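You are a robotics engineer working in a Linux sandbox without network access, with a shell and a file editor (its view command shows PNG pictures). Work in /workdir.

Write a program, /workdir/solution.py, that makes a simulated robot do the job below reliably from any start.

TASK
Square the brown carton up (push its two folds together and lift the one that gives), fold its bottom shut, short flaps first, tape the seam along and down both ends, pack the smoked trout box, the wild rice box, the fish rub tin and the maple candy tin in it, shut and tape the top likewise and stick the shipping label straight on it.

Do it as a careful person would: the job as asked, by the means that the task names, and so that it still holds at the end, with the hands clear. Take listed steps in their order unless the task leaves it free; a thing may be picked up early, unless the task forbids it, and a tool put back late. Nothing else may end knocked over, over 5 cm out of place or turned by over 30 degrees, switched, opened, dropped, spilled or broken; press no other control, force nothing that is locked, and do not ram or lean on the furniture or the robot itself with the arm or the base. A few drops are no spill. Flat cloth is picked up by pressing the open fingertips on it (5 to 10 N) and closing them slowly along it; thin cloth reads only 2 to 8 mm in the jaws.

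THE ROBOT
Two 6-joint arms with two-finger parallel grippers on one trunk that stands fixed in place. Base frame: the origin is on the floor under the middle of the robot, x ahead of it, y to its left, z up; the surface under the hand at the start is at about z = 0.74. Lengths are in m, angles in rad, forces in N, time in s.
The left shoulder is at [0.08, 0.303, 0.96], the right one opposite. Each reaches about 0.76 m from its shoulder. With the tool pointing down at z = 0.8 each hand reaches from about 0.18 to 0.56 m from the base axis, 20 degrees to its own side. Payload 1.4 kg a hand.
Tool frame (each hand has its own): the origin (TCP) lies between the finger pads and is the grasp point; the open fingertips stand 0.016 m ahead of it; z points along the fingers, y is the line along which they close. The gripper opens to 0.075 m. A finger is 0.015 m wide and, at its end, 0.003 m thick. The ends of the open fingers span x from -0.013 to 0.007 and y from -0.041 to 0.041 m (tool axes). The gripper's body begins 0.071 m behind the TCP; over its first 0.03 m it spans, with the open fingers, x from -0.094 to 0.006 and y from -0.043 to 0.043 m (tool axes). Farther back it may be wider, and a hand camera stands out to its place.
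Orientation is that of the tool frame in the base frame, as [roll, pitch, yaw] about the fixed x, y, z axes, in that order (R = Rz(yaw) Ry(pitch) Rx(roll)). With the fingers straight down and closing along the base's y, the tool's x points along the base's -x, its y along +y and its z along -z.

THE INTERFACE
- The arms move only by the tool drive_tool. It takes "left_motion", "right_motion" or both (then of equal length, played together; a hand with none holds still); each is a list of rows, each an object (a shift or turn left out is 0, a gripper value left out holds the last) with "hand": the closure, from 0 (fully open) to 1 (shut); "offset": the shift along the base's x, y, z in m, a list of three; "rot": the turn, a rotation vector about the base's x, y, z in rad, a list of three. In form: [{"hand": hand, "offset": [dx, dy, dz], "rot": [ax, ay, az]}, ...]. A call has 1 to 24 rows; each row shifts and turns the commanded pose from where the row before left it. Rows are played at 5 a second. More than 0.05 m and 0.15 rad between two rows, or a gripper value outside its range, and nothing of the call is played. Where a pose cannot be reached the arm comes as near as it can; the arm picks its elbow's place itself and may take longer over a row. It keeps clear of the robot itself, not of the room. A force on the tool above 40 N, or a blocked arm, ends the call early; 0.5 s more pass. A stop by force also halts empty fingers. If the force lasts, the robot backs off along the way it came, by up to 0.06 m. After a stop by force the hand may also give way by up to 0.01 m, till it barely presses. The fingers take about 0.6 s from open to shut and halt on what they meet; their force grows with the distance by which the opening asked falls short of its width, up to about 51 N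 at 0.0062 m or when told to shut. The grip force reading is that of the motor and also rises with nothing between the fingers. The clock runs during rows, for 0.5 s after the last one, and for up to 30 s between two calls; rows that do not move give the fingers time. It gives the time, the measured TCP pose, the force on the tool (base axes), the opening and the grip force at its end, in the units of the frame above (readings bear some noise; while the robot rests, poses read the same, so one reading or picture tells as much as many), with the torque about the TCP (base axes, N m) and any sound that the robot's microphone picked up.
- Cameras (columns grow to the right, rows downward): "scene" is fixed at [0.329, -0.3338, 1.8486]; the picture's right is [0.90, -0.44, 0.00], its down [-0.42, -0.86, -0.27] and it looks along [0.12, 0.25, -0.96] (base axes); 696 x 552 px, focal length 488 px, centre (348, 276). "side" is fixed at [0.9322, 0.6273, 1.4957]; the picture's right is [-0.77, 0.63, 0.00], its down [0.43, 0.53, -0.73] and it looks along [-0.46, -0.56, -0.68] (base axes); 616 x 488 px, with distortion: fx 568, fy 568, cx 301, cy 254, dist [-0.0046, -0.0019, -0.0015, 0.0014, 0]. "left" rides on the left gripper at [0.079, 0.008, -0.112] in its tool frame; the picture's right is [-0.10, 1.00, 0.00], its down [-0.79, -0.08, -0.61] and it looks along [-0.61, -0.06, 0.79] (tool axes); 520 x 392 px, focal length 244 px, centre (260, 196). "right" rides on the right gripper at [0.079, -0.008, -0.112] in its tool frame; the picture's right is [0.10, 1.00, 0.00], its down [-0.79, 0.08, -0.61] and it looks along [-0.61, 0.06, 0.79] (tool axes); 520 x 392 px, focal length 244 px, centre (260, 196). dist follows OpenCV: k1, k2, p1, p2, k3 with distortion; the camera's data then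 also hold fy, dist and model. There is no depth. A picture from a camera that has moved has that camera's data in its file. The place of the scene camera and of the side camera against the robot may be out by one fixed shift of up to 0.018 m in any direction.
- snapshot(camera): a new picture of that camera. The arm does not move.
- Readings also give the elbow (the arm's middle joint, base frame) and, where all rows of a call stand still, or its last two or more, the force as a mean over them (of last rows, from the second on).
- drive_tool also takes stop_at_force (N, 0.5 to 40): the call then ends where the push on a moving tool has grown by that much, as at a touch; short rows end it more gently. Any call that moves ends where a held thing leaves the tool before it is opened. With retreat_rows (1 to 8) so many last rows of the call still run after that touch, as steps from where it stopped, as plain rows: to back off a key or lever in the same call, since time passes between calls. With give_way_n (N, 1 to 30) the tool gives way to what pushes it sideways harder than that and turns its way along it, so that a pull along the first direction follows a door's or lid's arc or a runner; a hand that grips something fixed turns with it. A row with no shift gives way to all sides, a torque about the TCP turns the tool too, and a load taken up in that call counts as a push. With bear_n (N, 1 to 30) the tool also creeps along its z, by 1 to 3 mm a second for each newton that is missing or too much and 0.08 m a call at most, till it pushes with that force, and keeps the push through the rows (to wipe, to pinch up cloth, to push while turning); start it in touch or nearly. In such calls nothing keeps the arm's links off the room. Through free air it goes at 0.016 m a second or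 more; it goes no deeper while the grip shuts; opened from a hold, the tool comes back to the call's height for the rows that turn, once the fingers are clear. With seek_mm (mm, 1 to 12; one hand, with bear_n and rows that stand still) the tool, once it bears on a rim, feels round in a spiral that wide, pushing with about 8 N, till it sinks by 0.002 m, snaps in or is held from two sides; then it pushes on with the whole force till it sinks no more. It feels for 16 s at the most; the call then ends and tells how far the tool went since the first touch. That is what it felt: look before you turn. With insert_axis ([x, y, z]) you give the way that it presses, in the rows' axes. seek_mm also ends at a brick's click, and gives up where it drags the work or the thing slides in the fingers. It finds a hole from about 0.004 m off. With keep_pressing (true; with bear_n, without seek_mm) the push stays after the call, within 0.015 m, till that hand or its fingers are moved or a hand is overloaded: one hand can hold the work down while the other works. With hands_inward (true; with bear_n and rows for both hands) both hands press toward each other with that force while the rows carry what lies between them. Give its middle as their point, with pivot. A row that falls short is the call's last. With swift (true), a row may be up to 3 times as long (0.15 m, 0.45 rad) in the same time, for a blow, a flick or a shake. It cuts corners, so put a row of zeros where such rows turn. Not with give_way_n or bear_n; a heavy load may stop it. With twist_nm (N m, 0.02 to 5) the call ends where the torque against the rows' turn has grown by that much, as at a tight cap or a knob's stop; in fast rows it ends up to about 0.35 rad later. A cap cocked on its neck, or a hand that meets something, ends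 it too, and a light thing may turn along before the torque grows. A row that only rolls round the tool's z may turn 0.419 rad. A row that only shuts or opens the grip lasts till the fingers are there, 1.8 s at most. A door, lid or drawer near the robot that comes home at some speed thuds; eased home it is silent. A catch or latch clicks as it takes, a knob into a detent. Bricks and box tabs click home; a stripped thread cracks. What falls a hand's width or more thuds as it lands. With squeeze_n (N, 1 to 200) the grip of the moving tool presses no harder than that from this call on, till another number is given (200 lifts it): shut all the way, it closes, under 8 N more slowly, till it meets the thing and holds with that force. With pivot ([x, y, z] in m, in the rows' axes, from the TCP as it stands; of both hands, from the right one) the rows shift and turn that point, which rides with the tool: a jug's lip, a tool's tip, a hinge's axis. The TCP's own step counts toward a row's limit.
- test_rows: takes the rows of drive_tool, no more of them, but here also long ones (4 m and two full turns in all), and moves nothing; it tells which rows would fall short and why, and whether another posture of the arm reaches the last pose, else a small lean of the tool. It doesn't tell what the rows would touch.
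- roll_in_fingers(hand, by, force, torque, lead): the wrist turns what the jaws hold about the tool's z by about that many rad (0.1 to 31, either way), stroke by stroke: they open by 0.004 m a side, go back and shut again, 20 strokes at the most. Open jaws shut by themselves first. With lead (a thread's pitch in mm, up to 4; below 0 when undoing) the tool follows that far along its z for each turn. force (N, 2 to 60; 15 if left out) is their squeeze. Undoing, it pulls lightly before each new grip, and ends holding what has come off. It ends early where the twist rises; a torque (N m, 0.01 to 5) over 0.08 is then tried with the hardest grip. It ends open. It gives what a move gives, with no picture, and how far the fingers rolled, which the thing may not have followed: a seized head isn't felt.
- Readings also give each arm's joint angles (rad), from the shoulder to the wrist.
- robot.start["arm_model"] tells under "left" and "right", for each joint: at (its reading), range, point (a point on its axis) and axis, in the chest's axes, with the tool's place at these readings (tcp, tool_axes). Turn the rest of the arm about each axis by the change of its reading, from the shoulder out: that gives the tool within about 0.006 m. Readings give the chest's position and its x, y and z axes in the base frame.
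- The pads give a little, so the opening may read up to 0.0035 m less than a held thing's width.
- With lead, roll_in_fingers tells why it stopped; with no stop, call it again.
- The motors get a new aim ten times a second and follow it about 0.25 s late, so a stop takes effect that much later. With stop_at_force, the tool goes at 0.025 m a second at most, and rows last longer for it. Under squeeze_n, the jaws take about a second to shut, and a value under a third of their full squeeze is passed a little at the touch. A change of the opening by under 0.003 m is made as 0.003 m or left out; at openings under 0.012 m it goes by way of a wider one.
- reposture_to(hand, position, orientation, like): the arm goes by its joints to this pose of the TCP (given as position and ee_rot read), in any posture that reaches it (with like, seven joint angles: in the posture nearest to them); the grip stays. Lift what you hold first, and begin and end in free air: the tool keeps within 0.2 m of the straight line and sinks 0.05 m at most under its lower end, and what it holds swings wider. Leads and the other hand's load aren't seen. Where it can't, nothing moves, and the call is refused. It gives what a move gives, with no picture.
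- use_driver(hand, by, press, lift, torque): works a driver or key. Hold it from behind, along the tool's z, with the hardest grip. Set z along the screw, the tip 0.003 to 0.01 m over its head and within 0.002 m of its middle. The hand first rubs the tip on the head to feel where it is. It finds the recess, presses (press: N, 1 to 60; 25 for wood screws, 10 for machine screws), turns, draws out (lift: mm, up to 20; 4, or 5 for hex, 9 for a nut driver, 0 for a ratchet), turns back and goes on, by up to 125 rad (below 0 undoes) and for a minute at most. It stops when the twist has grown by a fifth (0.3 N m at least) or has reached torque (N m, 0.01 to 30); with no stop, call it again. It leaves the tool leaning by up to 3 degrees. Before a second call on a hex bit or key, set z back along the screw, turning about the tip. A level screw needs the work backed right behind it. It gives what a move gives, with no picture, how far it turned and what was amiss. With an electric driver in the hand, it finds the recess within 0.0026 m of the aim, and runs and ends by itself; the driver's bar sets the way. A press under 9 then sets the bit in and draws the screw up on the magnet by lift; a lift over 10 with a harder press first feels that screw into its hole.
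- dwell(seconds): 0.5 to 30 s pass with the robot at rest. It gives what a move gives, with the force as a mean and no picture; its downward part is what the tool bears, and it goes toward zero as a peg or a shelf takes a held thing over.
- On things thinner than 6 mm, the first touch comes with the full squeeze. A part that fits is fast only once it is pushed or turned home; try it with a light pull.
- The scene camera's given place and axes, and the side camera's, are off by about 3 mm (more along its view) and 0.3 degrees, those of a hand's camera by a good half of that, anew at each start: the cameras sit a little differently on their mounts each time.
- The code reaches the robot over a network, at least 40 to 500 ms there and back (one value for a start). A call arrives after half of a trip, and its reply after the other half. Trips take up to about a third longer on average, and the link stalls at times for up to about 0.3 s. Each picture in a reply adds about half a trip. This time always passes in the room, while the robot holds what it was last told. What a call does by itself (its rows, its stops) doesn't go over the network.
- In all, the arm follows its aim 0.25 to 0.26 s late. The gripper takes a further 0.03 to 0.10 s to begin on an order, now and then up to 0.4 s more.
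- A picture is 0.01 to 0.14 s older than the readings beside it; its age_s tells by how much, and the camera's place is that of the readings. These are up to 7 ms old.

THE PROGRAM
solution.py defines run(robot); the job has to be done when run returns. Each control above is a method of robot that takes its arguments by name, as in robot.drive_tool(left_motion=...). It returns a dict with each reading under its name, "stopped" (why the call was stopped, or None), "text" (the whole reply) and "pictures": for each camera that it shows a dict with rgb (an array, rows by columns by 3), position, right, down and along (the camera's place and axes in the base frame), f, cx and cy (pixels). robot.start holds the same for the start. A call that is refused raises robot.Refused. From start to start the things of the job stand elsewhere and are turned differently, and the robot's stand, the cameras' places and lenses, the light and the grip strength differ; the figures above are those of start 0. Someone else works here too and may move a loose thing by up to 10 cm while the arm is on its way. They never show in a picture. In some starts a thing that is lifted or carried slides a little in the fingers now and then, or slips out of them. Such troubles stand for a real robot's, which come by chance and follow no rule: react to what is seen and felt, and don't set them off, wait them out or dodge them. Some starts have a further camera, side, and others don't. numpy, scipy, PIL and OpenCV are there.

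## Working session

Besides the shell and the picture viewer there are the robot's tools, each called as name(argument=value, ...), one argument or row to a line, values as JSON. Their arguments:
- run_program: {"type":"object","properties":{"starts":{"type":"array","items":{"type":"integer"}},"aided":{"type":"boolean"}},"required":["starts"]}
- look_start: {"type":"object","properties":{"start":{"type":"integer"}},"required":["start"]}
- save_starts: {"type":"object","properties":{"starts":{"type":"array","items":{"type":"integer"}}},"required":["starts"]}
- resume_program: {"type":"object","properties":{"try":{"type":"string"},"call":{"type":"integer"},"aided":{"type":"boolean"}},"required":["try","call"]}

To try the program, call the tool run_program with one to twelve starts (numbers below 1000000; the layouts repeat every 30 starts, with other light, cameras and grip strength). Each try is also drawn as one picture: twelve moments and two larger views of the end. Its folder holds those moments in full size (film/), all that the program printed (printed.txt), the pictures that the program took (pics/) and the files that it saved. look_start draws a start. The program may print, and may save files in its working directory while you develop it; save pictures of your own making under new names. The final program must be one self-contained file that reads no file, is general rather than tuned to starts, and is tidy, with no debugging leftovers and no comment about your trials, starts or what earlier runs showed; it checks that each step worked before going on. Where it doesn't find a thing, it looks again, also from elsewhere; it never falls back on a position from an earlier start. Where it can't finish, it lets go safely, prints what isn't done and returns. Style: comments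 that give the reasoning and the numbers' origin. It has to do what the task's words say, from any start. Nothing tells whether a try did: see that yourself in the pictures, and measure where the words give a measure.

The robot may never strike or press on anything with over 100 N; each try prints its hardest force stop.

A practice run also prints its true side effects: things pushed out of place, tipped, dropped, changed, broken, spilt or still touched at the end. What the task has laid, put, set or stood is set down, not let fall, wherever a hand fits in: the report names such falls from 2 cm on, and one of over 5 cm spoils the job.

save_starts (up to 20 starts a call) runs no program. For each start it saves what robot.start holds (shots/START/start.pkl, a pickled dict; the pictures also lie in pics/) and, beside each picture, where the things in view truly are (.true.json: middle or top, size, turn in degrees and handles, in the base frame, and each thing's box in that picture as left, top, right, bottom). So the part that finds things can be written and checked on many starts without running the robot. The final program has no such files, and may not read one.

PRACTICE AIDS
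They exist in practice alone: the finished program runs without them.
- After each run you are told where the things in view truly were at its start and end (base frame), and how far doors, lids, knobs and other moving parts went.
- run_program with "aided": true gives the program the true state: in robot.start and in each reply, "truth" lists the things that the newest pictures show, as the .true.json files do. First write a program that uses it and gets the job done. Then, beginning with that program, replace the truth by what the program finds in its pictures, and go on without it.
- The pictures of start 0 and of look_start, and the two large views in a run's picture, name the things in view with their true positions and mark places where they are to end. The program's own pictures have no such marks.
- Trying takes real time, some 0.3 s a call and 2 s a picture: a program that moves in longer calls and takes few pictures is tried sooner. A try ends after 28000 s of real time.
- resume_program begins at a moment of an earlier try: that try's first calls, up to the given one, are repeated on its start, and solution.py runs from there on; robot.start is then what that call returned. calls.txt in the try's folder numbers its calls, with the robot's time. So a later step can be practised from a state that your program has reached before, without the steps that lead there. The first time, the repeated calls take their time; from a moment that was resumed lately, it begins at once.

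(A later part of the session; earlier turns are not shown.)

View /workdir/v/m.png

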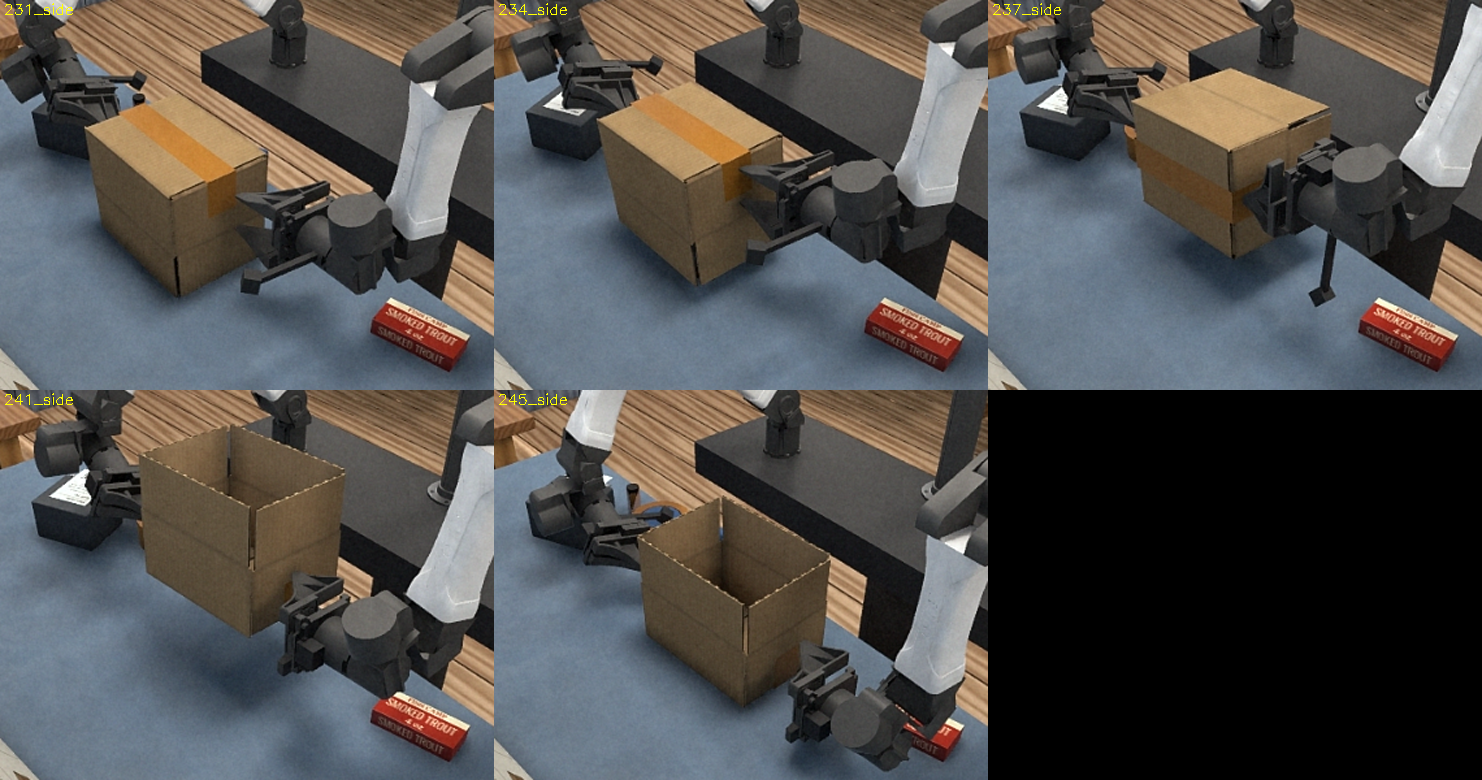

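```bash
cd /workdir; wc -l *.py
```

```text
   19 cam.py
   10 cap.py
   93 core.py
   14 crop.py
   28 dry.py
   12 fe.py
   33 fl.py
  109 gn.py
   13 ident.py
   24 lay.py
  172 lib.py
   16 mont.py
   27 s4.py
   12 s5.py
   34 search.py
   12 search2.py
   39 search3.py
    9 solution.py
   81 st.py
   32 stage.py
  789 total
```

```bash
cd /workdir; cat lib.py core.py
```

```text
import numpy as np, cv2, json, os, pickle
from scipy.spatial.transform import Rotation as Rot
np.set_printoptions(precision=4,suppress=True,linewidth=160)
D=np.pi/180
def log(*a):
    with open('log.txt','a') as f: print(*a,file=f)
X,Y,Z=np.eye(3)
def V(*a): return np.array(a,float)
def unit(v): v=np.asarray(v,float); return v/np.linalg.norm(v)
def rot(axis,a): return Rot.from_rotvec(np.asarray(axis,float)*a).as_matrix()
def rvec(R): return Rot.from_matrix(R).as_rotvec()
def frame(z,x=None,y=None):
    z=unit(z)
    if x is not None:
        x=np.asarray(x,float); x=unit(x-z*(x@z)); y=np.cross(z,x)
    else:
        y=np.asarray(y,float); y=unit(y-z*(y@z)); x=np.cross(y,z)
    return np.stack([x,y,z],1)
DOWN=frame(-Z,x=-X)
def down(yaw=0,pitch=0,roll=0):
    """yaw about z; pitch>0 fingers lean forward (away along the yawed x); roll>0 fingers lean to the left"""
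    return rot(Z,yaw*D)@rot(X,roll*D)@rot(Y,-pitch*D)@DOWN
R0=V([0,0,1],[0,1,0],[-1,0,0])
SIDE={'left':1,'right':-1}
LO=V(-2.5,-1.536,-1.536,-1.536,-1.536,-2.059); HI=V(2.5,2.059,1.483,1.536,1.536,2.059)
def canon(h,q):
    s=SIDE[h]; return V(-s*q[0],q[1],q[3]-np.pi/2,q[4],s*(q[5]-np.pi/2),-s*q[6])
def uncanon(h,a):
    s=SIDE[h]; return [-s*a[0],a[1],0.0,a[2]+np.pi/2,a[3],s*a[4]+np.pi/2,-s*a[5]]
def fk(h,a,full=False):
    R=rot(Z,a[0]); S=V(.06,.3*SIDE[h],.96)+R@V(.02,0,0)
    R=R@rot(Y,a[1]); E=S+R@V(0,0,.264)
    R=R@rot(Y,a[2]); F=E+R@V(.245,0,.06)
    R=R@rot(Y,a[3]); W=F+R@V(.074,0,0)
    R=R@rot(Z,a[4])@rot(X,a[5])@R0
    P=W+R@V(.044,0,.1663)
    return (P,R,S,E,F,W) if full else (P,R)
def wrap(a): return (a+np.pi)%(2*np.pi)-np.pi
def ik(h,P,R):
    """returns canonical joints, margin (rad; <0 = out of range)"""
    W=P-R@V(.044,0,.1663)-V(.06,.3*SIDE[h],.96)
    a1=np.arctan2(W[1],W[0]); M=rot(Z,-a1)@R@R0.T
    a5=np.arcsin(np.clip(M[1,0],-1,1)); p=np.arctan2(-M[2,0],M[0,0]); a6=np.arctan2(-M[1,2],M[1,1])
    r=np.hypot(W[0],W[1])-.02-.074*np.cos(p); z=W[2]+.074*np.sin(p)
    l1,l2=.264,np.hypot(.245,.06); d=np.hypot(r,z)
    c=(d*d-l1*l1-l2*l2)/(2*l1*l2); e=np.arccos(np.clip(c,-1,1))
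    a2=np.arctan2(r,z)-np.arctan2(l2*np.sin(e),l1+l2*np.cos(e)); a3=e-np.arctan2(.245,.06)
    a=V(a1,a2,a3,wrap(p-a2-a3),a5,a6)
    m=min((a-LO).min(),(HI-a).min(),e-.25 if c<1 else -.25-(c-1))
    return a,m
def project(c,P):
    d=np.asarray(P,float)-c['position']
    z=d@c['along']; x=d@c['right']/z; y=d@c['down']/z
    if 'dist' in c:
        k1,k2,p1,p2,k3=c['dist']; r2=x*x+y*y; k=1+k1*r2+k2*r2*r2+k3*r2**3
        x,y=x*k+2*p1*x*y+p2*(r2+2*x*x), y*k+p1*(r2+2*y*y)+2*p2*x*y
    return np.stack([c['cx']+c['f']*x,c['cy']+c.get('fy',c['f'])*y],-1)
def ray(c,uv):
    uv=np.asarray(uv,float)
    return c['along']+((uv[...,0]-c['cx'])/c['f'])[...,None]*c['right']+((uv[...,1]-c['cy'])/c.get('fy',c['f']))[...,None]*c['down']
def onz(c,uv,z):
    r=ray(c,uv); return c['position']+r*((z-c['position'][2])/r[...,2])[...,None]
def loadpic(path):
    c=json.load(open(path.replace('.png','.json')))
    c={k:(np.array(v) if isinstance(v,list) else v) for k,v in c.items()}
    c['rgb']=cv2.imread(path)[:,:,::-1].copy()
    return c
class Bot:
    def __init__(s,robot,state=None):
        s.robot=robot; s.r=robot.start; s.truth={}; s.n=0
        s.cmd={h:s.pose(h) for h in SIDE}; s.note(robot.start)
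        if state:
            st=pickle.load(open(state,'rb')); s.cmd=st['cmd']; s.n=st['n']; s.mem=st.get('mem',{})
        else: s.mem={}
    def save(s,name=None):
        pickle.dump({'cmd':s.cmd,'n':s.n,'mem':s.mem,'truth':s.truth,'r':{k:v for k,v in s.r.items() if k.startswith(('left','right','time'))}},open(name or 'state_%03d.pkl'%s.n,'wb'))
    def note(s,r):
        for t in r.get('truth',[]): s.truth[t['name'].replace('brown carton ','')]=t
    def pose(s,h): return V(*s.r[h+'_position']),Rot.from_euler('xyz',s.r[h+'_ee_rot']).as_matrix()
    def force(s,h): return V(*s.r[h+'_contact_force'])
    def width(s,h): return s.r[h+'_grip_width']
    def call(s,name,**k):
        r=getattr(s.robot,name)(**k); s.n+=1; s.note(r)
        if 'time' in r: s.r=r
        return r
    def snap(s,cam):
        r=s.call('snapshot',camera=cam); s.save(); return r['pictures'][cam]
    def play(s,paths,**k):
        """paths: {hand:[(P,R,grip or None),...]} of equal length, one entry a row"""
        n=len(next(iter(paths.values())))
        for h,p in paths.items():
            w=min((ik(h,P,R)[1],i) for i,(P,R,g) in enumerate(p))
            if w[0]<0: log('  !ik',h,w,ik(h,*p[w[1]][:2])[0])
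        for i0 in range(0,n,24):
            args={}
            for h,p in paths.items():
                rows=[];P0,Q0=s.cmd[h]
                for P,R,g in p[i0:i0+24]:
                    row={'offset':[float(v) for v in P-P0],'rot':[float(v) for v in rvec(R@Q0.T)]}
                    if g is not None: row['hand']=float(g)
                    rows.append(row);P0,Q0=P,R
                s.cmd[h]=(P0,Q0); args[h+'_motion']=rows
            r=s.call('drive_tool',**args,**k)
            extra=[l for l in r['text'].split('\n') if not l.startswith(('time','left_','right_','chest','stops so far','left joints','right joints'))]
            if extra: log('  >>',extra)
            if r['stopped'] or 'out of reach' in r['text']:
                log('  STOP',r['stopped'])
                for h in paths: s.cmd[h]=s.pose(h)
                s.save(); return r['stopped'] or 'short'
            s.save()
    def go(s,left=None,right=None,step=.04,turn=.14,**k):
        """each of left/right: list of waypoints (P,R,grip); None keeps; both advance together"""
        W={h:(w if isinstance(w,list) else [w]) for h,w in (('left',left),('right',right)) if w is not None}
        cur={h:s.cmd[h] for h in W}; paths={h:[] for h in W}
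        for i in range(max(map(len,W.values()))):
            nxt={};n=1
            for h,w in W.items():
                e=tuple(w[i] if i<len(w) and w[i] is not None else ())+(None,)*3
                P=cur[h][0] if e[0] is None else np.asarray(e[0],float); R=cur[h][1] if e[1] is None else e[1]
                nxt[h]=(P,R,e[2]); n=max(n,int(np.ceil(np.linalg.norm(P-cur[h][0])/step-1e-6)),int(np.ceil(np.linalg.norm(rvec(R@cur[h][1].T))/turn-1e-6)))
            for h,(P,R,g) in nxt.items():
                P0,Q0=cur[h]; w=rvec(R@Q0.T)
                paths[h]+=[(P0+(P-P0)*j/n,rot(w,j/n)@Q0,g) for j in range(1,n+1)]; cur[h]=(P,R)
        return s.play(paths,**k)
    def show(s,tag='',hands=('left','right')):
        o='[%d t=%.0f] %s'%(s.n,s.r['time'],tag)
        for h in hands:
            P,R=s.pose(h); o+=' | %s %s e%s r%s F%s w%.4f'%(h[0],P.round(3),((P-s.cmd[h][0])*1000).round().astype(int),(rvec(R@s.cmd[h][1].T)/D).round().astype(int),s.force(h).round().astype(int),s.width(h))
        log(o)
    def carton(s):
        t=s.truth; c=t.get('brown carton')
        o='   carton %s yaw %s tilt %s z%s'%(c['centre'],c['yaw'],c['tilt'],c['foot_top_z']) if c else ''
        o+=' walls '+' '.join('%s%s'%(w[0],t.get(w+' wall',{}).get('now')) for w in ('left','back','right'))
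        for e in ('bottom','top'): o+=' %s '%e+' '.join('%s%s'%(w[0],t.get('%s %s flap'%(w,e),{}).get('now')) for w in ('left','right','front','back'))
        log(o)
def camat(h,C,target,up):
    """tool pose that puts the hand camera at C looking at target, picture's down opposite to up"""
    s=SIDE[h]; Rc=np.stack([V(-.10*s,1,0),V(-.79,-.08*s,-.61),V(-.61,-.06*s,.79)],1); Rc=frame(Rc[:,2],x=Rc[:,0])
    R=frame(np.asarray(target)-C,y=-np.asarray(up,float))@Rc.T
    return C-R@V(.079,.008*s,-.112),R
def clampR(h,p,lean=55):
    s=SIDE[h]; u=V(np.cos(p*D),0,-np.sin(p*D)); z=-s*Y*np.sin(lean*D)+u*np.cos(lean*D)
    return frame(z,x=s*Y)
def clamp(c,p,half,g=0,lean=55):
    o={}
    for h,s in SIDE.items():
        R=clampR(h,p,lean); o[h]=(c+s*Y*half-R@V(-.013,0,.016),R,g)
    return o
def both(ws): return {h:[w[h] for w in ws] for h in SIDE}

ROLLER=V(.226,-.040,0)
def gunR(m,th):
    th=th*D; xg=-(np.cos(th)*m+np.sin(th)*Z); yg=np.cos(th)*Z-np.sin(th)*m
    return np.stack([xg,yg,np.cross(xg,yg)],1)
def hv(a): return V(np.cos(a*D),np.sin(a*D),0)
def settle(b,n=2,gain=1.,tol=.002,**want):
    """want: hand=(P,R): shift the command till the reading is there"""
    for i in range(n):
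        w={}
        for h,(P,R) in want.items():
            p,r=b.pose(h); e=P-p; a=rvec(R@r.T)
            if np.linalg.norm(e)>tol or np.linalg.norm(a)>.025: w[h]=(b.cmd[h][0]+gain*e,rot(a,gain)@b.cmd[h][1])
        if not w: return
        b.go(**w)
def others(b,skip=('flap','wall','carton','box','tin','inside')):
    for k,t in b.truth.items():
        if not any(w in k for w in skip): log('    ',{a:v for a,v in t.items() if a not in('box',)})
def jac(h,a):
    P,R=fk(h,a); J=np.zeros((6,6))
    for i in range(6):
        p,r=fk(h,a+1e-5*np.eye(6)[i]); J[:,i]=np.r_[p-P,rvec(r@R.T)]/1e-5
    return J
from lib import *
KP=V(80,80,80,10,10,10); FR=V(.0045,.009,.008,.008,.009,.007)
class Hand:
    def __init__(s,name,pose):
        s.name=name; s.P,s.R=pose; s.sent=pose; s.push=np.zeros(3); s.at=V(0,0,.012); s.carry=(0,np.zeros(3)); s.lash=np.zeros(6); s.trim=np.zeros(6)
        s.q=ik(name,*pose)[0]
    def aim(s,P,R,push):
        q,m=ik(s.name,P,R); s.worst=min(s.worst,m)
        s.lash=np.clip(s.lash+(q-s.q)/.002,-1,1); s.q=q; s.P,s.R,s.push=P,R,push
        w,com=s.carry
        W=np.r_[push+w*Z,np.cross(R@s.at,push)+np.cross(R@com,w*Z)]
        c=q+jac(s.name,q).T@W/KP+FR*s.lash+s.trim
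        return fk(s.name,np.clip(c,LO+.005,HI-.005))
class Rig(Bot):
    def __init__(s,robot,state=None):
        Bot.__init__(s,robot,state)
        if 'hands' in s.mem: s.h=s.mem['hands']
        else:
            s.h=s.mem['hands']={h:Hand(h,s.pose(h)) for h in SIDE}
            for h in SIDE: s.h[h].sent=s.cmd[h]
        if state:
            s.truth={**pickle.load(open(state,'rb')).get('truth',{}),**s.truth}
    def move(s,left=None,right=None,step=.03,turn=.11,hold=0,**k):
        """waypoints (P,R,grip,push)"""
        W={h:(w if isinstance(w,list) else [w]) for h,w in (('left',left),('right',right)) if w is not None}
        paths={h:[] for h in W}
        for h in W: s.h[h].worst=9
        for i in range(max(map(len,W.values()))):
            nxt={};n=1
            for h,w in W.items():
                H=s.h[h]; e=tuple(w[i] if i<len(w) and w[i] is not None else ())+(None,)*4
                P=H.P if e[0] is None else np.asarray(e[0],float); R=H.R if e[1] is None else e[1]; F=H.push if e[3] is None else np.asarray(e[3],float)
                nxt[h]=(H.P,H.R,H.push,P,R,F,e[2])
                n=max(n,int(np.ceil(max(np.linalg.norm(P-H.P)/step,np.linalg.norm(rvec(R@H.R.T))/turn,np.linalg.norm(F-H.push)/2)-1e-6)))
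            for h,(P0,R0_,F0,P,R,F,g) in nxt.items():
                w=rvec(R@R0_.T)
                paths[h]+=[s.h[h].aim(P0+(P-P0)*j/n,rot(w,j/n)@R0_,F0+(F-F0)*j/n)+(g,) for j in range(1,n+1)]
        for h in W:
            if s.h[h].worst<0: log('  !! ik',h,s.h[h].worst)
            paths[h]+=paths[h][-1:]*hold
        r=s.rows(paths,**k)
        if r:
            for h in W: s.here(h)
            s.save()
            if not k.get('stop_at_force'): raise Exception('stopped')
        return r
    def rows(s,paths,keep=False,**k):
        import re
        todo=[{h:p[i] for h,p in paths.items()} for i in range(len(next(iter(paths.values()))))]
        while todo:
            args={h+'_motion':[] for h in paths}; cur=dict(s.cmd); used=[]; i=0
            while i<len(todo) and len(used)<24:
                n=max(1,*[int(np.ceil(max(np.linalg.norm(P-cur[h][0])/.049,np.linalg.norm(rvec(R@cur[h][1].T))/.148))) for h,(P,R,g) in todo[i].items()])
                for h,(P,R,g) in todo[i].items():
                    d=(P-cur[h][0])/n; w=rvec(R@cur[h][1].T)/n; row={'offset':d.tolist(),'rot':w.tolist()}
                    if g is not None: row['hand']=float(g)
                    args[h+'_motion'].append(row); cur[h]=(cur[h][0]+d,rot(w,1)@cur[h][1])
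                used.append(i); i+=n==1
            r=s.call('drive_tool',**args,**k); s.cmd=cur
            extra=[l for l in r['text'].split('\n') if not l.startswith(('time','left_','right_','chest','stops so far','left joints','right joints'))]
            if extra: log('  >>',extra)
            if r['stopped'] or 'out of reach' in r['text']:
                for h in paths: s.cmd[h]=s.pose(h)
                if r['stopped'] and 'held thing left' in r['stopped'] and not keep:
                    i=used[int(re.search(r'row (\d+)',r['stopped']).group(1))-1]
                else: s.save(); return r['stopped'] or 'short'
            todo=todo[i:]; s.save()
    def here(s,h):
        H=s.h[h]; H.P,H.R=s.pose(h); H.q=ik(h,H.P,H.R)[0]; H.push=np.zeros(3); H.lash*=0; H.trim*=0
    def settle(s,*hands,n=2,tol=.002):
        for i in range(n):
            w={}
            for h in hands:
                H=s.h[h]; P,R=s.pose(h)
                if np.linalg.norm(P-H.P)<tol and np.linalg.norm(rvec(R@H.R.T))<.015: continue
                e=H.q-ik(h,P,R)[0]; big=abs(e)>.002
                H.lash=np.where(big,np.sign(e),H.lash); H.trim+=np.where(big,.8*e,0); w[h]=[()]
            if not w: return
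            s.move(**w)
    def show(s,tag='',hands=('left','right')):
        o='[%d t=%.0f] %s'%(s.n,s.r['time'],tag)
        for h in hands:
            P,R=s.pose(h); H=s.h[h]; o+=' | %s %s e%s r%s F%s w%.4f'%(h[0],P.round(3),((P-H.P)*1000).round().astype(int),(rvec(R@H.R.T)/D).round().astype(int),s.force(h).round().astype(int),s.width(h))
        log(o)
def tipat(p,R,tip=(-.003,0,.016)): return p-R@V(*tip)
def jpath(b,h,*goals):
    """joint-space waypoints"""
    q=b.h[h].q; out=[]
    for g in goals:
        q1=ik(h,g[0],g[1])[0]; n=max(2,int(abs(q1-q).max()/.1))
        out+=[fk(h,q+(q1-q)*i/n)+tuple(g[2:]) for i in range(1,n+1)]; q=q1
    log('   jpath zmin %.3f'%min(p[0][2] for p in out))
    return out
```

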